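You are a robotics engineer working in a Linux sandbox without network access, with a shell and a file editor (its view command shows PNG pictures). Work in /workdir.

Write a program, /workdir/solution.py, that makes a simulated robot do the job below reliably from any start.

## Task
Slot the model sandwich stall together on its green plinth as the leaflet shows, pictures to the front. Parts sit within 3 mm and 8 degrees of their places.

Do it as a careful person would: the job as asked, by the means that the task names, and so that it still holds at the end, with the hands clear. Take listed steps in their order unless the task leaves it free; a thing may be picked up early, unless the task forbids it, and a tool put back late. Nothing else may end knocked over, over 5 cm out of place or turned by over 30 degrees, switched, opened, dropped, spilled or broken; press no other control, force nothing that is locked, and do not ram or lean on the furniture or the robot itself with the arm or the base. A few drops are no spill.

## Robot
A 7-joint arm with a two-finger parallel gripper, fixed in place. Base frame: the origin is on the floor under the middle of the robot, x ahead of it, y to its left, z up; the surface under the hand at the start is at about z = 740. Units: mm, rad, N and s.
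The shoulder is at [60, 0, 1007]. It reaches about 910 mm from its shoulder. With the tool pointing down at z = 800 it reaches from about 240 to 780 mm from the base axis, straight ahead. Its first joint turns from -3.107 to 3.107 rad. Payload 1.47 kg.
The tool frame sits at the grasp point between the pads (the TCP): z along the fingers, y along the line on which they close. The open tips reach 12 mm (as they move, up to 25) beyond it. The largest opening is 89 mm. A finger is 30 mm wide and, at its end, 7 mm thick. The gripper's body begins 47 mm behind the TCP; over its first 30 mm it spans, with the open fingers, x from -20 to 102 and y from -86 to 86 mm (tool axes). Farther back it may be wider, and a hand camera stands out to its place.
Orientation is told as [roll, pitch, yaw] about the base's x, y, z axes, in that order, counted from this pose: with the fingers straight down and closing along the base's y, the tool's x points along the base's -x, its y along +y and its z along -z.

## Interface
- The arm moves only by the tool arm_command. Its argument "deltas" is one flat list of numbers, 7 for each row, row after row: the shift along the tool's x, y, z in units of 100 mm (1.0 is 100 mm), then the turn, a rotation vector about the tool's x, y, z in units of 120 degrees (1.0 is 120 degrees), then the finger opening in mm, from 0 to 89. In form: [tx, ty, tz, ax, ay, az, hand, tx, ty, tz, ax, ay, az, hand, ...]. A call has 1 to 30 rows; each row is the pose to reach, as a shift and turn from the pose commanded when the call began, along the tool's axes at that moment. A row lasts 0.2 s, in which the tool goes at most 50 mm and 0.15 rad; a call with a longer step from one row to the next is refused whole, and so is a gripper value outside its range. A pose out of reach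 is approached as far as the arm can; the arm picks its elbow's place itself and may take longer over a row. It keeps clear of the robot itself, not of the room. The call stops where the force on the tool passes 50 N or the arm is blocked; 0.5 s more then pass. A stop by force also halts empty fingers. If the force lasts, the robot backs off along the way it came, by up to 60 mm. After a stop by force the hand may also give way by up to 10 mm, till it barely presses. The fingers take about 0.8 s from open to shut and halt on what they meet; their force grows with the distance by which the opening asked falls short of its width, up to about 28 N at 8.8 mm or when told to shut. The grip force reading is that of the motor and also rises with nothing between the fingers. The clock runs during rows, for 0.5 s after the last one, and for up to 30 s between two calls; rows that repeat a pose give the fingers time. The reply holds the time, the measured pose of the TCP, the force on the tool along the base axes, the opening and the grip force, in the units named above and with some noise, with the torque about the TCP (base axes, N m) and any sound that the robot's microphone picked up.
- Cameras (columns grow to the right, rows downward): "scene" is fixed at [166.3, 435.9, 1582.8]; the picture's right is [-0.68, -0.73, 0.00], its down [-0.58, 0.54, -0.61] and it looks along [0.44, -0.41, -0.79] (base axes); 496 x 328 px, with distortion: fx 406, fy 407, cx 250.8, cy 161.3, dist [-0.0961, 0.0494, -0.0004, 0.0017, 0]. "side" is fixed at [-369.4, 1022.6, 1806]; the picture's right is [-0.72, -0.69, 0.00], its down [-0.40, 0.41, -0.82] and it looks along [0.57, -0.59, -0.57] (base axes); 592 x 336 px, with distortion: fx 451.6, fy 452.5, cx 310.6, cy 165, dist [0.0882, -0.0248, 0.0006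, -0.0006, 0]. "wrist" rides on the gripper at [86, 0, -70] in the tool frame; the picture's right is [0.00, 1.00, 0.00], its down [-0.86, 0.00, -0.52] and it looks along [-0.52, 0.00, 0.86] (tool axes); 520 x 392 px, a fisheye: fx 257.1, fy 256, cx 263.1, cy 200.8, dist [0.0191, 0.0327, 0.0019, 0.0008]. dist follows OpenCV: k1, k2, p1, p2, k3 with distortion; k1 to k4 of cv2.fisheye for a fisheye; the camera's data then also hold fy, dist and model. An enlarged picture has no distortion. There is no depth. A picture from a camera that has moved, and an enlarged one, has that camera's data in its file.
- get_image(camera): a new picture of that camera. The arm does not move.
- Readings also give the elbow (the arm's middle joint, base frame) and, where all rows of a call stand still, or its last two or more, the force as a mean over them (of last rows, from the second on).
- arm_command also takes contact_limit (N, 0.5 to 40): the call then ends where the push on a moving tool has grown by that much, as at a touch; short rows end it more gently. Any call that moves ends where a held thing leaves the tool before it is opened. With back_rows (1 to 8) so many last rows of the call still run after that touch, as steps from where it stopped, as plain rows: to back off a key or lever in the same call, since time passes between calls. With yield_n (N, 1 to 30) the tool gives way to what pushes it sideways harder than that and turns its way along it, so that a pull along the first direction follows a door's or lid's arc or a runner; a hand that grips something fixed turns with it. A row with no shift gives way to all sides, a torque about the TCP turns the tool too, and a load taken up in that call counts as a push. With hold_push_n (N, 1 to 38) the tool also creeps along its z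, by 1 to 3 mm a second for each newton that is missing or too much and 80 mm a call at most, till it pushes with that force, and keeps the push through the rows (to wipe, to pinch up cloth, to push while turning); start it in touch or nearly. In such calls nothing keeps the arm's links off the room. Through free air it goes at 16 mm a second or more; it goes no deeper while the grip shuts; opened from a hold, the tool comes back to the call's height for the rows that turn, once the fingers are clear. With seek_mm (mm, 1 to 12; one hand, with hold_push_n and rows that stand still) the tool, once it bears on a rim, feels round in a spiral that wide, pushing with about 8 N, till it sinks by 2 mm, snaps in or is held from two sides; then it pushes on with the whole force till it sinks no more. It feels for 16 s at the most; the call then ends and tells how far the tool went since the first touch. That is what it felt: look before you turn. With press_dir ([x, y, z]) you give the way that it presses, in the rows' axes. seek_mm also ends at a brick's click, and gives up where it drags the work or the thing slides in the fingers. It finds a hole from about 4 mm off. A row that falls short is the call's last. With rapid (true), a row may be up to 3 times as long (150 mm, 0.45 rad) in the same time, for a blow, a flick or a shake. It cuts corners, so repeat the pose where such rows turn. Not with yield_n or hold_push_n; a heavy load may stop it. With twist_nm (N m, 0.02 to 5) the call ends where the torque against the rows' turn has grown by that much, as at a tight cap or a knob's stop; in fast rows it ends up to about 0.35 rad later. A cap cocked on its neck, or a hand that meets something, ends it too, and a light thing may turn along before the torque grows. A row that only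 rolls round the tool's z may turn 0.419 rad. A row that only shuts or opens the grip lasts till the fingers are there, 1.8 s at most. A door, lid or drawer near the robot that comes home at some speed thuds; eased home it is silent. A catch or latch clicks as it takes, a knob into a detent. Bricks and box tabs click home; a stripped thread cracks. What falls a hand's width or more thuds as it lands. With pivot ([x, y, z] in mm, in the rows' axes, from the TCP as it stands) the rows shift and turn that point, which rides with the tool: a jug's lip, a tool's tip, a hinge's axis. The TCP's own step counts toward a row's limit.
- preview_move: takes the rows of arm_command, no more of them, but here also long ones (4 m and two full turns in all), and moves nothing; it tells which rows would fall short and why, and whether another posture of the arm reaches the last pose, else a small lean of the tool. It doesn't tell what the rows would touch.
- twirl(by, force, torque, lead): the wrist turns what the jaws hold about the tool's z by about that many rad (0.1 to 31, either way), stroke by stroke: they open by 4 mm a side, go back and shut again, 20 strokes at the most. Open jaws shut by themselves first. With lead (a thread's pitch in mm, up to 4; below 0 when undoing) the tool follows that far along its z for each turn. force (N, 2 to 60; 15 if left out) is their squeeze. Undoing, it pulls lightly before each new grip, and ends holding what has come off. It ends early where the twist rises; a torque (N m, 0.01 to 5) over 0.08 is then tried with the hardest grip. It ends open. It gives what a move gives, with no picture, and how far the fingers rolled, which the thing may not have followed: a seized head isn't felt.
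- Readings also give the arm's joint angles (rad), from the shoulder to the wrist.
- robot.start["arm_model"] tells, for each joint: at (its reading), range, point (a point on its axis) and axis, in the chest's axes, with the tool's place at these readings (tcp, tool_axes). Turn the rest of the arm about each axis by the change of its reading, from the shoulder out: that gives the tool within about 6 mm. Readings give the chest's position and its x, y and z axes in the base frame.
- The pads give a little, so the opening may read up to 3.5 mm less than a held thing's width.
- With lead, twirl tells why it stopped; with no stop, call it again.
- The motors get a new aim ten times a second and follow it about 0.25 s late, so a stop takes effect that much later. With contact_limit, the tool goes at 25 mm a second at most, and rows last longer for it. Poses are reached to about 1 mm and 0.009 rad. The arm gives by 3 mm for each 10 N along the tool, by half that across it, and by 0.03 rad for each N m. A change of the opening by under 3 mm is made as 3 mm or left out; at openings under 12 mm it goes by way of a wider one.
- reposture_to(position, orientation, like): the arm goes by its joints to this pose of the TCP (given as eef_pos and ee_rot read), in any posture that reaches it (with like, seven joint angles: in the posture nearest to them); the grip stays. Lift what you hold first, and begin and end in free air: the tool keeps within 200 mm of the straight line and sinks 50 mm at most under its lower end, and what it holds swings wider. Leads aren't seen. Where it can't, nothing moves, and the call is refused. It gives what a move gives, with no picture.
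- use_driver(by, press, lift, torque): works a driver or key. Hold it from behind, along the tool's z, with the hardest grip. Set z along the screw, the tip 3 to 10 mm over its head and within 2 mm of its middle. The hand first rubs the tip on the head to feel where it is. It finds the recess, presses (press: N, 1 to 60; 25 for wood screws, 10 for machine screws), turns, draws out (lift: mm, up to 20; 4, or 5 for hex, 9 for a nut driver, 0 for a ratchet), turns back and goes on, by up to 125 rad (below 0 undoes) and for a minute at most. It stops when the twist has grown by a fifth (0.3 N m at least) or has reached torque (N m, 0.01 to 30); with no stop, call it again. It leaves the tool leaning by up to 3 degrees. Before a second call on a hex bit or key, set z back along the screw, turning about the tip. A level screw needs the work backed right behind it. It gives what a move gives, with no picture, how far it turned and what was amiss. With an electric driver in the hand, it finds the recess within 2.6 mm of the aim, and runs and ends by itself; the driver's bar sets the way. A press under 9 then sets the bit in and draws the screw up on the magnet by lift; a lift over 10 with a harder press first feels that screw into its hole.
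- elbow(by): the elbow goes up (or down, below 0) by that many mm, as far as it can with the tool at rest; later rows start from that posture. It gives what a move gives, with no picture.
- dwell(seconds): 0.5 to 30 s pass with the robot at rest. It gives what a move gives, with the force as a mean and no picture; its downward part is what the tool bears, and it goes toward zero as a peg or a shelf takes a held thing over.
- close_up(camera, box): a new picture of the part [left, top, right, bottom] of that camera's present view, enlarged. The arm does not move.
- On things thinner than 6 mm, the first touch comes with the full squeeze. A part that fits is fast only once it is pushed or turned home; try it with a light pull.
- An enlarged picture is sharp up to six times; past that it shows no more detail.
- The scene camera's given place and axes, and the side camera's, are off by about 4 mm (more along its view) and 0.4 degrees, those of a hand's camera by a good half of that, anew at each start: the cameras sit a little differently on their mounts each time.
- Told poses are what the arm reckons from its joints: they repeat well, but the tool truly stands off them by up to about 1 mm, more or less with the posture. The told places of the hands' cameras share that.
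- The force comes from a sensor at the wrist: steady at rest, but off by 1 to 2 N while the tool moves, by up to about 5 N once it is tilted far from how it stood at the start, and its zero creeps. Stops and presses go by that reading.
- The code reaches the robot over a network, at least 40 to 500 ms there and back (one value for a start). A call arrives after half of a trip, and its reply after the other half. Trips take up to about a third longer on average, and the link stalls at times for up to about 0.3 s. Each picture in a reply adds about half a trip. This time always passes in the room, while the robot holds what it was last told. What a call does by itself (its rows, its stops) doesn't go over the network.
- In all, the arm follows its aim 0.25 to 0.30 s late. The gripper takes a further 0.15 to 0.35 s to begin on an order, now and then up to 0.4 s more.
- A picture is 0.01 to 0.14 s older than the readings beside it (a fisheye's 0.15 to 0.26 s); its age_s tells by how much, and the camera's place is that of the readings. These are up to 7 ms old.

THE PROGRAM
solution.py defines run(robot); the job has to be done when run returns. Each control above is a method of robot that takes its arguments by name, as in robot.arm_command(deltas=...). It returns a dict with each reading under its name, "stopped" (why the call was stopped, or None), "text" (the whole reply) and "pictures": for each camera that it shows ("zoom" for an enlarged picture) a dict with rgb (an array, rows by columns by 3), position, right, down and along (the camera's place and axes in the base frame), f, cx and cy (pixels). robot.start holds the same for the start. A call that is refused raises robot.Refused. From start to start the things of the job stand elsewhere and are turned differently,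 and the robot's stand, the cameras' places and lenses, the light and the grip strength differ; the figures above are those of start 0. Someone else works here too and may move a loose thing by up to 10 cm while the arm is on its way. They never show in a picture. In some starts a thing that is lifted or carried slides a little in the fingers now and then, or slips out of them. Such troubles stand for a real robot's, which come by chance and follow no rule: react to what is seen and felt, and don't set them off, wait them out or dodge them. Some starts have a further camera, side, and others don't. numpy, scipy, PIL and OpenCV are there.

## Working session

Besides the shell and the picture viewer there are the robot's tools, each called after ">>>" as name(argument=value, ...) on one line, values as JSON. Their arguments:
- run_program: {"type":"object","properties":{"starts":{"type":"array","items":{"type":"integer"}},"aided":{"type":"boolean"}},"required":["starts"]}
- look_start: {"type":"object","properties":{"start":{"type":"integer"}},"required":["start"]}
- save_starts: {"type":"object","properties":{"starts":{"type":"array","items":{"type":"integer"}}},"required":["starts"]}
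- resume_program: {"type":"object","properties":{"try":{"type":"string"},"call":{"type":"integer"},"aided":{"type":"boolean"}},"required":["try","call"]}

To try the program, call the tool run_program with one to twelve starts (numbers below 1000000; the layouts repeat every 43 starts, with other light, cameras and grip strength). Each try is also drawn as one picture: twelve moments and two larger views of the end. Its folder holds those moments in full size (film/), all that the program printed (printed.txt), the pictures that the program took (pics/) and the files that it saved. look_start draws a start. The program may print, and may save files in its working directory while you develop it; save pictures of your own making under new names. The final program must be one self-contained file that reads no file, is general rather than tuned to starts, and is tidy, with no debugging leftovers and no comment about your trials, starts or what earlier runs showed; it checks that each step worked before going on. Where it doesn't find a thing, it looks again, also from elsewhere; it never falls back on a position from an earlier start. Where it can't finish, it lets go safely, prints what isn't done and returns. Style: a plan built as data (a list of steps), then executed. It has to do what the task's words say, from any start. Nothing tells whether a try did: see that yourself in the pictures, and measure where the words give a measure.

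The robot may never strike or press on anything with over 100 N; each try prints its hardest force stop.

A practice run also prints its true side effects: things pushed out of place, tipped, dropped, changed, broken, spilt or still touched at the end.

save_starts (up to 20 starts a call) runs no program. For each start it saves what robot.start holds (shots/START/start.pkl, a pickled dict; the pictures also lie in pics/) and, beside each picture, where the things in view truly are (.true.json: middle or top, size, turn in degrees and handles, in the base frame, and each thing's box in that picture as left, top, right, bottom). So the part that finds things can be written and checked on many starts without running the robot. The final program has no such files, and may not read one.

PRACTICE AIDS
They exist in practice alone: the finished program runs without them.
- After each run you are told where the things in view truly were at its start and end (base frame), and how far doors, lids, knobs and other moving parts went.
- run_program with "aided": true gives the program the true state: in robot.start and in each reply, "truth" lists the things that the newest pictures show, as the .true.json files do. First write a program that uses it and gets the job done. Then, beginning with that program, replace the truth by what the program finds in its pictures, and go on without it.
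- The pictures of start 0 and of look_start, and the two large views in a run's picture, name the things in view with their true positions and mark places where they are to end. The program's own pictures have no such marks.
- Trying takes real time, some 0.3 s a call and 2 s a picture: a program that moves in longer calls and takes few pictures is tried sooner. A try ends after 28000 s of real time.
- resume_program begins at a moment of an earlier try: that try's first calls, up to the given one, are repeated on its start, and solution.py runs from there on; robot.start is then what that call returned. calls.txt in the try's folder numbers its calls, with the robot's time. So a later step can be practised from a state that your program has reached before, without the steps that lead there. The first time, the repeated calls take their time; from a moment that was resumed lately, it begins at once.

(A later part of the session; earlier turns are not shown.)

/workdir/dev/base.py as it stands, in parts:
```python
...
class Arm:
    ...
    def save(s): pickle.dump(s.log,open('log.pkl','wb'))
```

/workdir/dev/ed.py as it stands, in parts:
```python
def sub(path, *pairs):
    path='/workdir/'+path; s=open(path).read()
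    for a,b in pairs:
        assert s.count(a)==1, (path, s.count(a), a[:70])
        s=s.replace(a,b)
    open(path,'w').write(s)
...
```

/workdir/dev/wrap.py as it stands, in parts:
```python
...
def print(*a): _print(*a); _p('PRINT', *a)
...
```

```bash
cd /workdir; sed -n 360,700p src/6_job.py
```

```text
def lean_of(grip, poses):
    """How far the hand leans at the least, holding the part so at one of the poses."""
    return min(angle_between((where @ grip.hand)[:3, 2], -UP) for where in poses)


def pinched(part, grip):
    """The held part's pose in the hand once the pads have centred and squared it."""
    local = part.local
    point = apply(grip.hand, (0, 0, tip_of(grip.width) - 8))
    spot = apply(local, point) * (1, 0, 1)
    if part.shape.profile:
        squared = swing(local[:3, 2], local[:3, 2] * (1, 0, 1)) @ local
    else:
        squared = swing(local[:3, :3] @ grip.hand[:3, 1], np.array([0, 1.0, 0])) @ local
    return pose(spot - apply(squared, point)) @ squared


def rolls_of(part):
    """The poses that the part may as well be taken to have: a round one's, rolled about its axis."""
    where = part.pose
    if not part.shape.profile:
        return [where]
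    if abs(where[2, 2]) < 0.98:
        where = where @ rz(np.degrees(np.arctan2(where[2, 1], where[2, 0])))
    rolls = [where @ rz(roll) for roll in ANY]
    return sorted((r for r in rolls if abs(r[2, 1]) < 0.3), key=lambda r: round(abs(r[2, 1]), 1))


def way_out(room, where, gap):
    """The shift, along the fingers or straight up, on which the open hand has the more room."""
    ways = (-40 * where[:3, 2], 40 * UP)
    rooms = [min(room.left(pose(way * share) @ where, gap, enough=6) for share in (0.25, 0.5, 1))
             for way in ways]
    return ways[1] if rooms[1] > rooms[0] + 0.5 else ways[0]


# ---------------------------------------------------------------- the job

class Job(Workplace):
    """Takes the parts and fits them."""

    def __init__(self, robot):
        super().__init__(robot)
        self.places, self.grip, self.guesses = {"plinth": np.eye(4)}, None, []

    def goal_of(self, step, turn):
        """Where the part is to end, given how the things that take it stand."""
        ideal, actual = [], []
        for name in step.onto:
            mouth = [(x, 0, MOUTHS[name]) for x in (-10, 10)]
            ideal += list(apply(self.places[name], mouth))
            actual += list(apply(inv(self.plinth.pose) @ self.things[name].pose, mouth))
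        ideal, actual = (np.array(points)[:, :2] @ (1, 1j) for points in (ideal, actual))
        yaw = np.angle(((actual - actual.mean()) * np.conj(ideal - ideal.mean())).sum())
        middle = actual.mean() + (complex(*step.place[:2]) - ideal.mean()) * np.exp(1j * yaw)
        local = at(middle.real, middle.imag, step.place[2]) @ rz(np.degrees(yaw) + turn)
        return upright(self.plinth.pose @ local)

    def suits(self, room, where, grip, lift, margin):
        """Whether the open hand has room at this pose and can go up from it."""
        return (where[2, 2] < -0.3 and where[2, 0] > -0.72
                and all(room.left(pose(UP * z) @ where, grip.opening, enough=margin + 1) > margin
                        for z in (0, lift / 2))
                and all(self.arm.chain.solve(pose(UP * z) @ where) is not None for z in (lift, 0)))

    def choose(self, grips, part, goals, lift):
        """A grip on the part as it lies with which it can be put at one of the goals, or None."""
        rolls, wide, bare = rolls_of(part), self.room(part), self.room(part, clutter=False)
        options = []
        for grip in grips:
            leans = lean_of(grip, rolls), lean_of(grip, goals)
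            if max(leans) > (72 if part.shape.profile else 56):
                continue
            cost = round(grip.cost + 0.7 * np.hypot(*leans))
            options += [(cost, grip, wide, 5.0), (cost + 15, grip, wide, 2.0)]
            options += [(cost + 200, grip, bare, 2.0)] * bool(self.clutter)
        for _, grip, room, margin in sorted(options, key=lambda option: option[0]):
            start = next((r for r in rolls if self.suits(room, r @ grip.hand, grip, 30, margin)), None)
            if (start is not None
                    and any(self.suits(room, goal @ grip.hand, grip, lift, margin) for goal in goals)
                    and any(self.way_to(near, grip.opening) for near in self.approaches(start, grip))):
                part.put(start)
                return grip
        return None

    def approaches(self, where, grip):
        """The poses from which the hand may go straight to its grip on a part."""
        goal = where @ grip.hand
        return [pose(shift) @ goal for shift in (way_out(self.room(), goal, grip.opening), 30 * UP, 60 * UP)]

    def pick(self, part, grip):
        arm = self.arm
        if not any(self.travel(near, grip.opening) for near in self.approaches(part.pose, grip)):
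            raise Trouble(f"there is no way to the {part.name}")
        if self.refit([arm.look(surround(part, 8))], part) < 0.55:
            self.lost.add(part)
            raise Trouble(f"the {part.name} is not where it was")
        goal = part.pose @ grip.hand
        if not all(arm.line(stop, contact_limit=5) for stop in (between(goal, arm.pose, 0.12), goal)):
            raise Trouble(f"the fingers met something on their way to the {part.name}")
        if grip.by_edges:
            self.reach_down(part.pose[:3, :3] @ (grip.sunk - grip.hand)[:3, 3] / 6, grip)
        arm.fingers(0)
        if not max(1.2, grip.width - 4.5) < arm.gap < grip.width + 1.5:
            self.lost.add(part)
            raise Trouble(f"the fingers did not close on the {part.name}")
        self.held, self.grip, self.guesses = part, grip, [part.pose]
        part.put(part.pose, self.hand)
        part.local = pinched(part, grip)
        arm.shift(UP * 24, step=4, contact_limit=12)
        self.check_hold()

    def reach_down(self, way, grip):
        """Feels for what a plate lies on, and leaves room for the fingers to lengthen as they close."""
        arm = self.arm
        if not arm.shift(way * 12, step=1.5, contact_limit=2):
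            arm.line(arm.pose @ at(0, 0, min(0, tip_of(grip.opening) - tip_of(grip.width) + 1.5)))

    def check_hold(self):
        if self.arm.gap < max(1.2, self.grip.width - 5):
            raise Trouble(f"the {self.held.name} has slipped out")

    def let_go(self, where, parent=None):
        """Opens the fingers, takes the part to be at that pose and draws the hand away."""
        arm = self.arm
        arm.fingers(self.grip.opening)
        self.held.put(where, parent)
        self.held = None
        arm.shift(way_out(self.room(), arm.pose, arm.gap), step=7, contact_limit=6)

    def clear_spots(self, part, rests):
        """Poses of the part, resting so, on the bench before the board and well away from things."""
        others = [thing for thing in self.present() + self.clutter if thing is not part]
        points = self.floor_at(apply(self.board.pose, corners(range(-200, 201, 50), (-235,), (0,))))
        room = np.min([other.shape.distance(apply(inv(other.pose), points + 8 * UP)) for other in others], 0)
        order = np.argsort(norm(points - part.centre, axis=1) - 10 * np.minimum(room, 100))
        return [pose(point) @ rest for point in points[order[:2]] for rest in lying(part.shape, rests, 30)]

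    def put_down(self, spots):
        """Lowers the held part at the nearest of the poses that suits, till it touches."""
        arm, part, room = self.arm, self.held, self.room()
        spots = sorted(spots, key=lambda spot: apart(spot, part.pose)[1])
        for margin, spot in itertools.product((5.0, 1.0, -3.0), spots):
            goal = spot @ inv(part.local)
            if self.suits(room, goal, self.grip, 25, margin) and self.travel(pose(25 * UP) @ goal):
                break
        else:
            raise Trouble(f"there is no place to put the {part.name} down")
        arm.line(pose(12 * UP) @ goal)
        self.check_hold()
        near = surround(part, 12)
        self.measure_held(arm.look(near), self.overview(np.vstack([near, surround(self.plinth, 0)]))[0])
        if part.name in EDGE_HOLDS:
            for _ in range(2):
                arm.line(pose(8 * UP) @ spot @ inv(part.local), step=4, contact_limit=3)
        arm.shift(-22 * UP, step=2, contact_limit=2, rest=0)
        self.check_hold()
        self.let_go(pose((part.centre - apply(spot, part.shape.centre)) * (1, 1, 0)) @ spot)
        self.guesses = []
        if not self.confirm(part):
            self.lost.add(part)

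    def fetch(self, step, part):
        """Takes the part so that it can go in, putting it down for a new grip as often as needed."""
        grips = grips_for(step)
        for _ in range(5):
            if part in self.lost:
                self.find(part, self.guesses)
            goals = [self.goal_of(step, turn) for turn in step.turns]
            grip = self.choose([g for g in grips if not g.by_edges], part, goals, step.depth + 8)
            if grip is not None:
                return self.pick(part, grip)
            for rests in STOPOVERS[part.name]:
                spots = self.clear_spots(part, rests)
                grip = self.choose(grips, part, spots, 25)
                if grip is not None:
                    break
            else:
                break
            self.pick(part, grip)
            self.put_down(spots)
        raise Trouble(f"there is no way to hold the {part.name}")

    def seat(self, step, part):
        """Brings the held part beside its place, measures, slides it in and lets go."""
        room = self.room()
        for margin, turn in itertools.product((12.0, 5.0, 2.0, 0.5), step.turns):
            goal = self.goal_of(step, turn)
            wait = pose(self.plinth.pose[:3, :3] @ (*step.aside, step.depth + 15)) @ goal
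            if (self.suits(room, goal @ inv(part.local), self.grip, step.depth + 8, margin)
                    and self.travel(wait @ inv(part.local))):
                break
        else:
            raise Trouble(f"there is no way to the {part.name}'s place")
        self.sight(step, part, turn)
        self.feel_in(step, part, turn)
        self.places[part.name] = at(*step.place) @ rz(turn)
        self.let_go(self.goal_of(step, turn), self.plinth)

    def sight(self, step, part, turn):
        """Measures what takes the held part, and the part, which may have slid in the fingers."""
        arm, plinth = self.arm, self.plinth
        self.check_hold()
        mouth = self.goal_of(step, turn) @ at(0, 0, step.depth)
        view = arm.look(np.vstack([surround(part, 10), apply(mouth, part.shape.skin)]))
        before = plinth.local
        seen = self.fit([view], [plinth], {plinth: (1, 1, 0, 0, 0, 0.4)}) > 0.7
        if not seen:
            plinth.local = before
        scene, quality = self.overview(np.vstack([surround(part, 15), surround(plinth, 0)]))
        if not seen and quality < 0.6:
            self.lost.add(plinth)
            raise Trouble("the plinth is not where it was")
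        for name in set(step.onto) - {"plinth"}:
            thing = self.things[name]
            self.fit([view], [thing], {thing: (0.4, 0.4, 0.1, 0.4, 0.2, 0.4)})
        self.measure_held(view, scene)

    def measure_held(self, view, scene):
        """Fits the held part, which may have slid down or turned between the pads."""
        part = self.held
        slid = [inv(self.arm.pose) @ pose(-by * UP) @ part.pose for by in (0, 4, 8)]
        if part.shape.profile:
            self.best_fit([view, scene], part, slid, (2.5, 1, 2.5, 2, 4, 0))
            self.fit([view], [part], {part: (0.7, 0.7, 0.5, 1, 1, 0)})
            return
        across = abs(self.grip.hand[:3, 1])
        self.best_fit([view, scene], part, slid, np.r_[2 - 1.6 * across, 0.4 + 2.6 * across])
        if not self.grip.by_edges:
            self.fit([view], [part], {part: (0.4, 0.4, 0.1, 0.3, 0.2, 0.3)})

    def feel_in(self, step, part, turn):
        """Lowers the part at the likeliest spot, again and again, till it slides home."""
        arm = self.arm
        lead = part.shape.skin[:, 2].min() if step.depth < 30 else 36
        spots = grid(0, 3, 0.1)[:, :2]
        chance = 1 / (1 + ((spots / (0.6, 0.4)) ** 2).sum(1)) ** 2.5
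        height = step.depth + 11

        def offset():
            return apply(inv(self.goal_of(step, turn)) @ part.pose, (0, 0, lead)) - (0, 0, lead)

        def window(spot):
            return 1 / (1 + (((spots - spot) / step.play) ** 6).sum(-1))

        for _ in range(12):
            goal, trials = self.goal_of(step, turn), spots[np.argsort(-chance)[:200]]
            best = trials[np.argmax(window(trials[:, None]) @ chance)]
            for _ in range(5):
                wanted = goal @ at(*best, height) @ inv(part.local)
                if apart(arm.pose, wanted)[1] < 0.35:
                    wanted = pose(goal[:3, :3] @ (np.r_[best, height] - offset())) @ arm.pose
                arm.line(wanted, step=4, contact_limit=4)
                if window(offset()[:2]) @ chance > 0.7 * window(best) @ chance:
                    break
            arm.shift(-UP * (offset()[2] + 6), step=3, contact_limit=4, rest=0)
            self.check_hold()
            if abs(offset()[2]) > 1.5:
                self.sight(step, part, turn)
            if offset()[2] < -3:
                raise Trouble(f"the {part.name} has missed its place")
            if offset()[2] < 1.8:
                return
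            chance *= 1 - 0.9 * window(offset()[:2])
            height = offset()[2] + 2.5
            arm.shift(UP * 2.5, rest=0)
        raise Trouble(f"the {part.name} does not go in")

    def sits_well(self, part, views):
        """Whether the views show the fitted part at its place."""
        before, place = part.local, self.plinth.pose @ self.places[part.name]
        quality = self.fit(views, [part], {part: (0.8, 0.8, 1.2, 1, 1, 0 if part.shape.profile else 1)})
        distance = norm(part.centre - apply(place, part.shape.centre))
        if quality < 0.5:
            part.local = before
        return quality >= 0.5 and distance < 2.6 and apart(part.pose, place)[1] < 6

    def check(self, part):
        arm = self.arm
        views = [arm.look(surround(part, 10)), self.overview(surround(self.plinth, 40))[0]]
        if self.sits_well(part, views):
            return
        for yaws in ((135, 90), (-135, -90)):
            if self.go_and_see(part.centre, 220, yaws):
                views = views[2:] + [arm.look(surround(part, 15))]
                if self.sits_well(part, views):
                    return
        raise Trouble(f"the {part.name} does not sit at its place")

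    def recover(self):
        """Gets the hand clear after a trouble, and notes a part that has left it."""
        arm = self.arm
        arm.follow([arm.pose], rest=4)
        if self.held is None:
            arm.fingers(max(arm.opening, arm.gap + 10) if arm.opening < 10 else arm.opening)
        elif arm.gap < max(1.2, self.grip.width - 5):
            self.held.put(self.held.pose)
            self.lost.add(self.held)
            self.held = None
        arm.shift(UP * 30, step=5, contact_limit=10)

    def do(self, step):
        """Does a step, trying anew after a trouble; tells whether it is done."""
        part = self.things[step.part]
        for _ in range(5):
            try:
                if self.plinth in self.lost:
                    self.find(self.plinth)
                if self.held is None:
                    self.fetch(step, part)
                self.seat(step, part)
                self.check(part)
                return True
            except Trouble as trouble:
                print(f"{step.part}: {trouble}")
                self.recover()
        return False


def run(robot):
    job = Job(robot)
    job.survey()
    for step in PLAN:
        if not job.do(step):
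            print("not done:", step.part)
            return
    job.go_and_see(job.plinth.centre, 330)
    print("The stall is complete.")
```

```bash
cd /workdir/dev; for f in e1.py e2.py drop.py collect.py wrap.py lib.py tr.sh ed.py; do echo "#### $f"; cat $f; done
```

```text
#### e1.py
# e1.py RUN part x y z views... : offline examine
from rv import *
def setup(run,name,idx):
    L=getlog(run); k=[i for i,f in enumerate(L['fits']) if idx[0] in f['views']][0]; P=L['fits'][k]['pre'][0]
    k0=[i for i,f in enumerate(L['fits']) if f['shown']==['parasol']][-1 if name!='parasol' else 0]; P0=L['fits'][k0]['post'][0]
    w=Workplace.__new__(Workplace); w.hand=Thing('hand'); w.things={n:Thing(n,s,P.get(n)) for n,s in SHAPES.items()}; w.board,w.plinth=w.things['board'],w.things['plinth']
    w.surroundings=Thing('s',SURROUNDINGS,np.eye(4),w.board); w.wrist=Thing('wrist',None,inv(P['hand'])@P['wrist'],w.hand); part=w.things[name]; w.lost={part}
    def mk(i): v=L['views'][i]; w.hand.shape=hand_shape(round(v['gap']*2)/2); w.hand.local=v['hand']; r=View(v['lens'],w.wrist,w.hand); r.idx=i; return r
    b=[f['views'] for f in L['fits'] if f['shown']==['board']][0]
    w.earlier=[mk(i) for i in range(b[0]-3,b[1]+1)]
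    for o in w.earlier: o.known|={t:P0[n] for n,t in w.things.items() if n in P0}|{w.surroundings:P0['board']}
    return w,part,[mk(i) for i in idx]
def show(w,part,views):
    ims=[]
    for v in views: ims.append((str(v.idx),np.ascontiguousarray(overlay(v,[part],[part,*w.others(part)])[::-1,::-1])))
    for v in views: ims.append(('',np.ascontiguousarray(np.repeat((255*v.alike).astype(np.uint8)[::-1,::-1,None],3,2))))
    mosaic(ims,len(views),400)
if __name__=='__main__':
    point=np.array(sys.argv[3:6],float); w,part,views=setup(sys.argv[1],sys.argv[2],[int(a) for a in sys.argv[6:]])
    for v in views: v.alike=likeness(v,part,point,w.others(part),w.earlier)
    t0=time.time(); F=tumble(views,part.shape,point,8); print(time.time()-t0)
    for s,g in F: q=w.best_fit(views,part,[g],(3,3,3,5,5,5),w.credence); print(round(s),six(g).round(),round(q,2),part.centre.round(),round(angle_between(part.pose[:3,2],UP)))
    w.best_fit(views,part,[g for s,g in F],(3,3,3,5,5,5),w.credence); show(w,part,views)
#### e2.py
# offline finder benchmark on collected drops:  e2.py [sample numbers]
from e1 import *
from multiprocessing import Pool
S=[]
for d in sorted(glob.glob('/workdir/runs/*/drops.pkl')):
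    run=d.split('/')[-2]; D=pickle.load(open(d,'rb'))
    for k,s in enumerate(D):
        if s['truth']['centre'][2]<900: S.append((run,s,[x['truth']['centre'] for x in D[:k]]))
for run,t,v in (('023_start4',dict(centre=[656,156,806],tilt=20),[12,13,14]),('023_start2',dict(centre=[671,247,798],tilt=0),[14,15,16])):
    S.append((run,dict(name='back wall',truth=t,last=np.array(t['centre'])+(0,0,60),point=np.array([683,138,757.] if '4' in run[-1] else [640,235,757.]),wide=v[0]-1,views=v),[]))
def one(n,draw=False):
    run,s,prev=S[n]; w,part,views=setup(run,s['name'],[s['wide']]+s['views']); wide=views.pop(0); c=np.array(s['truth']['centre']); t0=time.time()
    point=w.floor_at([s['last']])[0]; wide.alike=likeness(wide,part,point,w.others(part),w.earlier)
    P=[p for p in w.leads(wide,part,point,s['last']) if all(norm((p-x)[:2])>55 or norm((p-c)[:2])<35 for x in prev)]
    rank=[(k,round(norm((p-c)[:2]))) for k,p in enumerate(P) if norm((p-c)[:2])<45][:1]
    q=iter(views); cur=[None]; Q=[]
    def go(*a):
        cur[0]=next(q,None); return cur[0] is not None
    def lf(thing,point,reach): v=cur[0]; v.alike=likeness(v,part,point,w.others(part),w.earlier); return v
    bf=w.best_fit
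    def best(*a): r=bf(*a); Q.append(round(r,2)); w.tried=part.local; return r
    w.go_and_see,w.look_for,w.note_clutter,w.best_fit=go,lf,lambda p:None,best
    ok=w.examine(part,s['point']); part.local=w.tried
    pat=[np.round(pattern(v,part,w.others(part)),2).tolist() for v in views if v.alike is not None] if ok and part.name in EDGE_HOLDS else ''
    if draw: show(w,part,[v for v in views if v.alike is not None]+[wide])
    e=norm(part.centre-c)
    return f"{n:2} {'ok ' if ok and e<3 else 'BAD' if ok else 'no '} {run[4:]:8} {part.name:12} tilt {s['truth']['tilt']:3}/{angle_between(part.pose[:3,2],UP):3.0f} err {e:5.1f} q {Q} lead {rank} {pat} {time.time()-t0:.0f}s"
if __name__=='__main__':
    if len(sys.argv)==2: print(one(int(sys.argv[1]),True))
    else: print('\n'.join(Pool(os.cpu_count()).map(one,[int(a) for a in sys.argv[1:]] or range(len(S)))))
#### drop.py

_DROP = dict(p=0.3, parts=None, left=3, seed=0)
def _inject(job, part, rng):
    arm = job.arm; f0 = arm.follow
    def follow(path, **k):
        del arm.follow
        far = [k for k, p in enumerate(path) if k and norm((p - path[0])[:2, 3]) > 8] or [len(path) - 1]
        n = max(0, rng.choice(far) - 2); a = max(0, n - 6)
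        if a: f0(path[:a], rest=0)
        back, deltas = inv(arm.pose), []
        for k in range(a, min(len(path), n + 5)):
            step = back @ path[k]; deltas += [*step[:3, 3] / 100, *turn_of(step) / 120, arm.gap + 4 if k >= n else 0]
        arm.read(arm.robot.arm_command(deltas=[float(d) for d in deltas]))
        _p('INJECT DROP', part.name, part.centre); arm.fingers(0); arm.stopped = 'dropped for practice'; return False
    arm.follow = follow
def _rng(job): return _DROP.setdefault('rng', np.random.default_rng(int(abs(job.arm.lenses['scene']['f'] * 1000 + _DROP['seed']))))
_seat0 = Job.seat
def _seat(self, step, part):
    rng = _rng(self)
    if (part.name in _DROP['parts'] if _DROP['parts'] else rng.random() < _DROP['p']) and _DROP['left'] > 0 and part.name not in _DROP.setdefault('done', set()):
        _DROP['left'] -= 1; _DROP['done'].add(part.name); _inject(self, part, rng)
    return _seat0(self, step, part)
Job.seat = _seat
#### collect.py

_DROP = dict(p=0.3, parts=None, left=3, seed=0)
def _inject(job, part, rng):
    arm = job.arm; f0 = arm.follow
    def follow(path, **k):
        del arm.follow
        far = [k for k, p in enumerate(path) if k and norm((p - path[0])[:2, 3]) > 8] or [len(path) - 1]
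        n = max(0, rng.choice(far) - 2); a = max(0, n - 6)
        if a: f0(path[:a], rest=0)
        back, deltas = inv(arm.pose), []
        for k in range(a, min(len(path), n + 5)):
            step = back @ path[k]; deltas += [*step[:3, 3] / 100, *turn_of(step) / 120, arm.gap + 4 if k >= n else 0]
        arm.read(arm.robot.arm_command(deltas=[float(d) for d in deltas]))
        _p('INJECT DROP', part.name, part.centre); arm.fingers(0); arm.stopped = 'dropped for practice'; return False
    arm.follow = follow
def _rng(job): return _DROP.setdefault('rng', np.random.default_rng(int(abs(job.arm.lenses['scene']['f'] * 1000 + _DROP['seed']))))
_seat0 = Job.seat
def _seat(self, step, part):
    rng = _rng(self)
    if (part.name in _DROP['parts'] if _DROP['parts'] else rng.random() < _DROP['p']) and _DROP['left'] > 0 and part.name not in _DROP.setdefault('done', set()):
        _DROP['left'] -= 1; _DROP['done'].add(part.name); _inject(self, part, rng)
    return _seat0(self, step, part)
Job.seat = _seat
_DROP.update(left=0)
_SETS = [([], ['back wall', 'right wall', 'counter', 'sign']), ([], ['left wall', 'dotted panel', 'roof', 'dark tree']),
         (['back wall', 'left wall', 'right wall', 'dotted panel'], ['counter', 'roof', 'pale tree', 'chalkboard']),
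         (['back wall', 'left wall', 'right wall', 'roof'], ['sign', 'dark tree', 'table', 'chalkboard'])]
def run(robot):
    job = Job(robot); job.survey(); rng = _rng(job); arm = job.arm; out = []
    build, drops = _SETS[{2: 0, 4: 1, 10: 2, 16: 3}.get(-1, _KEY(job))]
    steps = {s.part: s for s in PLAN}
    for n in build: job.do(steps[n])
    for n in drops:
        step, part = steps[n], job.things[n]
        goal = job.plinth.pose @ at(*step.place) @ rz(step.turns[0])
        try:
            grip = job.choose([g for g in grips_for(step) if not g.by_edges], part, [goal], 20); job.pick(part, grip)
            _inject(job, part, rng); job.travel(pose((-10, 0, step.depth + 15)) @ goal @ inv(part.local))
        except Trouble: job.recover()
        except Exception as e: print(n, 'skip', e); continue
        last = part.centre; job.go_and_see(job.floor_at([last])[0], 330); wide = arm.look(grid(job.floor_at([last])[0], 180, 180))
        T = _S['truth']; T = T['things'] if isinstance(T, dict) else T
        T = [t for t in T if 'yaw' in t and n.split()[-1] in t['name'].split() and (n.split()[0] in t['name'] or 'side wall' in t['name'] and n != 'back wall')]
        if not T: print(n, 'unseen'); continue
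        t = min(T, key=lambda t: norm(np.array(t['centre']) - last)); point = job.floor_at([t['centre'] + rng.normal(size=3) * 10])[0]
        reach = part.shape.radius + 35; idx = []
        for yaws in [(-90, 90), (180, 135, -135), (90, 45, -45)]:
            if job.go_and_see(point, 170 + 0.8 * reach, yaws, 12): idx.append(arm.look(grid(point, reach, reach)).idx)
        job.fit([wide], [job.plinth], {job.plinth: (0.01,) * 6})
        out.append(dict(name=n, truth=t, last=last, point=point, wide=wide.idx, views=idx, fit=len(_LOG) - 1))
        job.clutter.append(Thing('c', block(60, 60, -60, 45), pose(t['centre'])))
        print(n, t['centre'], t['yaw'], t['tilt'], 'from', last.round())
    _pk.dump(out, open('drops.pkl', 'wb'))
def _KEY(job): return int(job.arm.lenses['scene']['f'] * 10) % 4
#### wrap.py


# ======== development wrapper (never in the final file)
import pickle as _pk, time as _tm, traceback as _tb
np.set_printoptions(precision=2, suppress=True, linewidth=200)
_print = print
_LOG = []; _S = {'n': 0, 't': 0}
def _six(T): return np.r_[T[:3, 3], turn_of(T)]
def _p(*a):
    with open('trace.txt', 'a') as f: _print(f"[{_S['n']} {_S['t']:.0f}]", *a, file=f)
def _snap(things, view): return {t.name: view.where(t).copy() for t in things if t.local is not None}
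_fit0 = fit
def fit(views, shown, free, things):
    before = {t: t.local.copy() for t in free}
    things0 = things; things = list(things) + [t for t in shown if t not in things]
    pre = [(_snap(things + [v.camera], v)) for v in views]
    q = _fit0(views, shown, free, things0)
    k = len(_LOG)
    _LOG.append(dict(views=[v.idx for v in views], shown=[t.name for t in shown], free={t.name: s for t, s in free.items()},
                     pre=pre, post=[_snap(things + [v.camera], v) for v in views], q=q, call=_S['n']))
    _p(f"  fit#{k} v{[v.idx for v in views]} q={q:.2f}", *[f"{t.name}:{_six(inv(pose(pivot_of(t))) @ inv(before[t]) @ t.local @ pose(pivot_of(t)))}" for t in free])
    return q
_VIEWS = []
_vi = View.__init__
def _vinit(self, picture, camera, hand):
    _vi(self, picture, camera, hand); self.idx = len(_VIEWS)
    _VIEWS.append(dict(lens=dict(picture), camera=camera.name, campose=camera.pose.copy(), hand=hand.pose.copy(), gap=_S.get('gap', 89), truth=_S.get('truth'), call=_S['n']))
View.__init__ = _vinit
def _truth(T):
    job = _S.get('job'); T = T['things'] if isinstance(T, dict) else T; out = []
    for t in T:
        if 'centre' not in t or 'yaw' not in t: continue
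        c = np.array(t['centre'])
        near = [x for x in job.present() if x.name.split()[-1] in t['name'].split() and (x.name.split()[0] in t['name'] or 'side wall' in t['name'] and x.name != 'back wall')] if job else []
        if not near: continue
        x = min(near, key=lambda x: norm(x.centre - c)); e = x.centre - c
        if x is job.held or norm(e) > 3.5 and x.name != 'board': out.append(f"{x.name}{'*' * (x is job.held)} true{c} y{t['yaw']} t{t.get('tilt')} err{e.round(1)}")
    if out: _p('   TRUTH', '; '.join(out))
class _Robot:
    def __init__(s, r): s.r = r; s.start = r.start; s.Refused = r.Refused
    def __getattr__(s, name):
        f = getattr(s.r, name)
        def call(**k):
            _S['n'] += 1; L = f(**k)
            if 'time' in L: _S['t'] = L['time']
            if L.get('truth') and name == 'close_up': _truth(L['truth']); _S['truth'] = L['truth']
            if 'eef_pos' in L:
                _S['gap'] = L['finger_gap']; d = k.get('deltas', [0] * 7)
                _p('@' + name[:3], len(d) // 7, *[f'{a[:4]}={b}' for a, b in k.items() if a != 'deltas'], np.array(L['eef_pos']), np.degrees(L['ee_rot']).round(1), 'F', np.array(L['ft_force']), 'g', L['finger_gap'], L['grip_force'], (L['stopped'] or '')[:60],
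                   ' | '.join(l for l in L['text'].split('\n') if not l.startswith(('time', 'eef', 'ee_', 'ft_', 'moment', 'finger_', 'grip_', 'joint', 'elbow', 'chest', 'mean', 'stopped', 'truth')))[:200])
            return L
        return call
def _trace(cls, name, show):
    f = getattr(cls, name)
    def g(self, *a, **k):
        _p('>>', name, *[getattr(x, 'part', getattr(x, 'name', '')) for x in a][:1]); t0 = _tm.process_time()
        r = f(self, *a, **k)
        if show: _p('<<', name, show(self, r, *a), f'cpu {_tm.process_time() - t0:.1f}')
        return r
    setattr(cls, name, g)
_trace(Workplace, 'calibrate', lambda s, r: (_six(inv(s.arm.mount) @ s.wrist.local), _six(s.plinth.pose)))
_trace(Job, 'choose', lambda s, r, *a: r and (_six(r.hand @ DOWN), r.width))
_lg = Job.let_go
def _letgo(self, where, *a): _p('   let go: off', _six(inv(where) @ self.held.pose)); return _lg(self, where, *a)
Job.let_go = _letgo
for _n in ('pick', 'seat', 'put_down', 'check', 'recover'): _trace(Job, _n, None)
_trace(Workplace, 'find', lambda s, r, t, *g: (t.centre, round(angle_between(t.pose[:3, 2], UP)), [(c.centre[:2].round(), round(c.shape.radius)) for c in s.clutter]))
_trace(Workplace, 'examine', lambda s, r, t, p, *g: (p, r))
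_cr = Workplace.credence
def _cred(self, views, thing): r = _cr(self, views, thing); _p(f'    fit# credence {r:.2f}', thing.centre, round(angle_between(thing.pose[:3, 2], UP))); return r
Workplace.credence = _cred
_pt = pattern
def pattern(view, thing, others): r = _pt(view, thing, others); _p('    PATTERN', thing.name, view.idx, np.round(r, 3)); return r
def print(*a): _print(*a); _p('PRINT', *a)
_ji = Job.__init__
def _jinit(self, robot): _ji(self, robot); _S['job'] = self
Job.__init__ = _jinit
_fi = Job.feel_in
def _feel(self, step, part, turn, *a):
    goal = self.goal_of(step, turn); rd = self.arm.read
    lead = part.shape.skin[:, 2].min() if step.depth < 30 else 36
    def read(L): rd(L); _p('    off' + '!' * bool(L['stopped']), _six(at(0, 0, -lead) @ inv(self.goal_of(step, turn)) @ part.pose @ at(0, 0, lead)))
    self.arm.read = read
    try: return _fi(self, step, part, turn, *a)
    finally: del self.arm.read
Job.feel_in = _feel
_run0 = run
def run(robot):
    try: _run0(_Robot(robot))
    except BaseException: _print(_tb.format_exc()[-300:]); _p(_tb.format_exc())
    finally:
        _pk.dump(dict(fits=_LOG, views=_VIEWS), open('log.pkl', 'wb')); print('calls', _S['n'], 'time', _S['t'], 'pics', len(_VIEWS), 'cpu', round(_tm.process_time()))
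#### lib.py
import sys,glob,pickle,time
sys.path.insert(0,'/workdir/dev'); sys.path.insert(0,'/workdir')
for _f in sorted(glob.glob('/workdir/src/[0-9]*.py')): exec(compile(open(_f).read(),_f,'exec'))
from show import load,pic,mosaic
from tru import truth
np.set_printoptions(precision=2,suppress=True,linewidth=170)
def overlay(view,shown,things,scale=1):
    im=cv2.resize(view.rgb.astype(np.uint8),None,fx=scale,fy=scale,interpolation=cv2.INTER_CUBIC)
    for t in shown:
        p,w,d=view.marks(t,things,400)
        if not len(p): continue
        o,s,g=view.edges_across(p,w,d,4); wt=matches(o,s,np.zeros(len(p)),2.0)[0]
        for u,k in zip(view.project(p),wt):
            cv2.circle(im,tuple(np.rint(((u+.5)*scale-.5)*16).astype(int)),18,(0,255,255) if k>.3 else (255,0,255),-1,cv2.LINE_AA,4)
    return im
def six(T): return np.r_[T[:3,3],turn_of(T)]
#### tr.sh
#!/bin/bash
# tr.sh RUN [from-regex] [n] : short trace
grep -v "fit#" /workdir/runs/$1*/trace.txt | grep -v "    off" | awk "/${2:-INJECT|left the tool}/{f=1} f" | grep -v ">> choose\|>> examine\|choose None" | cut -c1-170 | { if [ "$4" = a ]; then cat; else grep -v "@arm"; fi; } | head -${3:-60}
#### ed.py
def sub(path, *pairs):
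    path='/workdir/'+path; s=open(path).read()
    for a,b in pairs:
        assert s.count(a)==1, (path, s.count(a), a[:70])
        s=s.replace(a,b)
    open(path,'w').write(s)
def cut(path, start, end, new):
    path='/workdir/'+path; s=open(path).read(); a=s.index(start); b=s.index(end,a) if end else len(s)
    open(path,'w').write(s[:a]+new+s[b:])
```

```bash
cd /workdir/dev; cat rv.py; python3 - <<'E'
from ed import *
sub('dev/e1.py',("k=[i for i,f in enumerate(L['fits']) if idx[0] in f['views']][0]; P=L['fits'][k]['pre'][0]","k=[i for i,f in enumerate(L['fits']) if set(idx)&set(f['views']) and f['pre']][0]; P=L['fits'][k]['pre'][0]"))
E
ls ../runs | tail -20; time python3 e2.py
```

```text
# python3 dev/rv.py RUN cols size fit#...   overlays of logged fits
from lib import *
import os
def getlog(run):
    d=[x for x in sorted(glob.glob('/workdir/runs/*')) if os.path.basename(x).startswith(run)][0]; return pickle.load(open(d+'/log.pkl','rb'))
def rebuild(L,k,when='post',vi=-1):
    f=L['fits'][k]; v=L['views'][f['views'][vi]]; P=f[when][vi]
    hand=Thing('hand',hand_shape(round(v['gap']*2)/2),v['hand']); cam=Thing(v['camera'],None,P[v['camera']])
    T={n:Thing(n,SHAPES[n],p.copy()) for n,p in P.items() if n in SHAPES}; T['hand']=hand
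    return View(v['lens'],cam,hand),T,f
if __name__=='__main__':
    L=getlog(sys.argv[1]); ims=[]
    for a in sys.argv[4:]:
        if a[0]=='v': ims.append((a,np.ascontiguousarray(L['views'][int(a[1:])]['lens']['rgb'][::-1,::-1] if L['views'][int(a[1:])]['camera']=='wrist' else L['views'][int(a[1:])]['lens']['rgb']))); continue
        k,_,vi=a.lstrip('p').partition('.'); v,T,f=rebuild(L,int(k),'pre' if a[0]=='p' else 'post',int(vi or -1))
        im=overlay(v,[T[n] for n in f['shown']],list(T.values()))
        ims.append((f"{a} {f['shown'][0]} {f['q']:.2f}",np.ascontiguousarray(im[::-1,::-1] if v.camera.name=='wrist' else im)))
    mosaic(ims,int(sys.argv[2]),int(sys.argv[3]))
019_start21
019_start24
019_start26
019_start7
020_start2
020_start4
021_start2
021_start4
022_start2
022_start4
023_start2
023_start4
024_start10
024_start2
024_start23
024_start32
024_start4
024_start40
024_start41
024_start53
 0 ok  start10  back wall    tilt  90/ 90 err   1.7 q [0.83] lead [(0, 2)] [[0.02, 0.88], [0.02, 0.89]] 13s
 1 ok  start10  right wall   tilt  90/ 90 err   1.7 q [0.96] lead [(0, 5)] [[0.22, 0.93], [0.24, 0.83]] 11s
 2 ok  start10  counter      tilt   0/  1 err   1.4 q [0.95] lead [(0, 3)]  15s
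 3 ok  start10  sign         tilt  90/ 89 err   1.8 q [0.88] lead [(0, 4)] [[0.02, 0.86], [0.03, 0.91]] 13s
 4 no  start2   sign         tilt   8/ 88 err  45.9 q [0.33, 0.33] lead [(2, 20)]  18s
 5 ok  start2   dark tree    tilt   0/  1 err   0.7 q [0.23, 0.75] lead [(3, 41)] [[0.62, 0.02], [0.51, 0.51], [0.78, 0.04]] 18s
 6 no  start2   table        tilt  21/ 23 err  10.9 q [0.25, 0.26] lead [(0, 10)]  14s
 7 no  start2   chalkboard   tilt 120/ 95 err  10.4 q [0.57, 0.53] lead [(0, 6)]  17s
 8 ok  start23  back wall    tilt  90/ 90 err   1.1 q [0.81] lead [(0, 1)] [[0.02, 0.88], [0.02, 0.88]] 13s
 9 ok  start23  right wall   tilt  90/ 90 err   0.4 q [0.93] lead [(0, 1)] [[0.21, 0.88], [0.24, 0.87]] 12s
10 ok  start23  counter      tilt   5/  5 err   0.9 q [1.0] lead [(0, 2)]  12s
11 ok  start23  sign         tilt  90/ 91 err   0.4 q [0.86] lead [(0, 1)] [[0.29, 0.92], [0.3, 0.91]] 13s
12 ok  start32  left wall    tilt  90/ 90 err   0.2 q [0.99] lead [(0, 1)] [[0.24, 0.87], [0.25, 0.89]] 11s
13 ok  start32  dotted panel tilt  90/ 90 err   0.4 q [0.96] lead [(0, 2)] [[0.03, 0.9], [0.05, 0.88]] 13s
14 ok  start32  roof         tilt   9/  9 err   0.8 q [0.91] lead [(0, 2)]  14s
15 ok  start32  dark tree    tilt  89/ 89 err   0.5 q [0.93] lead [(0, 2)] [[0.25, 0.83], [0.29, 0.92]] 11s
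16 ok  start40  sign         tilt  90/ 89 err   0.6 q [0.89] lead [(0, 1)] [[0.02, 0.88], [0.03, 0.92]] 13s
17 ok  start40  dark tree    tilt  90/ 90 err   0.5 q [0.9] lead [(0, 1)] [[0.23, 0.87], [0.18, 0.86]] 13s
18 ok  start40  table        tilt   0/  0 err   0.7 q [0.28, 0.9] lead [(0, 20)]  19s
19 no  start40  chalkboard   tilt  90/ 71 err  27.1 q [0.42, 0.18] lead [(0, 12)]  17s
20 ok  start41  left wall    tilt  90/ 90 err   0.4 q [0.97] lead [(0, 2)] [[0.25, 0.88], [0.24, 0.88]] 9s
21 ok  start41  dotted panel tilt  90/ 89 err   0.5 q [0.94] lead [(0, 1)] [[0.03, 0.88], [0.05, 0.87]] 15s
22 ok  start41  roof         tilt  26/ 25 err   0.3 q [0.92] lead [(0, 4)]  12s
23 ok  start41  dark tree    tilt  81/ 78 err   1.3 q [0.56, 0.73] lead [(0, 3)] [[0.31, 0.77], [0.46, 0.98], [0.36, 0.83]] 19s
24 ok  start53  left wall    tilt  90/ 90 err   1.3 q [0.86] lead [(0, 1)] [[0.25, 0.89], [0.24, 0.88]] 14s
25 no  start53  dotted panel tilt   0/ 65 err  18.5 q [0.28, 0.34] lead [(0, 25)]  14s
26 ok  start53  roof         tilt  10/ 10 err   1.9 q [0.73, 0.73] lead [(0, 2)]  13s
27 no  start4   back wall    tilt  20/ 79 err  44.5 q [0.31, 0.27] lead [(0, 32)]  11s
28 no  start2   back wall    tilt   0/ 89 err  37.5 q [0.38, 0.18] lead [(1, 40)]  14s
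real	3m38.318s
user	6m38.886s
sys	0m9.365s
```

```bash
cd /workdir/dev; for n in 4 6 7 19 25 27; do python3 e2.py $n; cp ../m.png /tmp/e$n.png; done 2>&1; python3 - <<'E'
from PIL import Image
ims=[Image.open(f'/tmp/e{n}.png') for n in (4,6,7,19,25,27)]
print([i.size for i in ims])
w,h=ims[0].size
for name,part in (('m.png',ims[:3]),('m2.png',ims[3:])):
    M=Image.new('RGB',(max(i.size[0] for i in part),sum(i.size[1] for i in part))); y=0
    for i in part: M.paste(i,(0,y)); y+=i.size[1]
    M=M.resize((M.size[0]*3//4,M.size[1]*3//4)); M.save('/workdir/'+name)
E
```

```text
 4 no  start2   sign         tilt   8/ 88 err  45.9 q [0.33, 0.33] lead [(2, 20)]  13s
 6 no  start2   table        tilt  21/ 23 err  10.9 q [0.25, 0.26] lead [(0, 10)]  11s
 7 no  start2   chalkboard   tilt 120/ 95 err  10.4 q [0.57, 0.53] lead [(0, 6)]  14s
19 no  start40  chalkboard   tilt  90/ 71 err  27.1 q [0.42, 0.18] lead [(0, 12)]  14s
25 no  start53  dotted panel tilt   0/ 65 err  18.5 q [0.28, 0.34] lead [(0, 25)]  12s
27 no  start4   back wall    tilt  20/ 79 err  44.5 q [0.31, 0.27] lead [(0, 32)]  10s
[(1600, 800), (1600, 800), (1600, 800), (1600, 800), (1600, 800), (1600, 800)]
```

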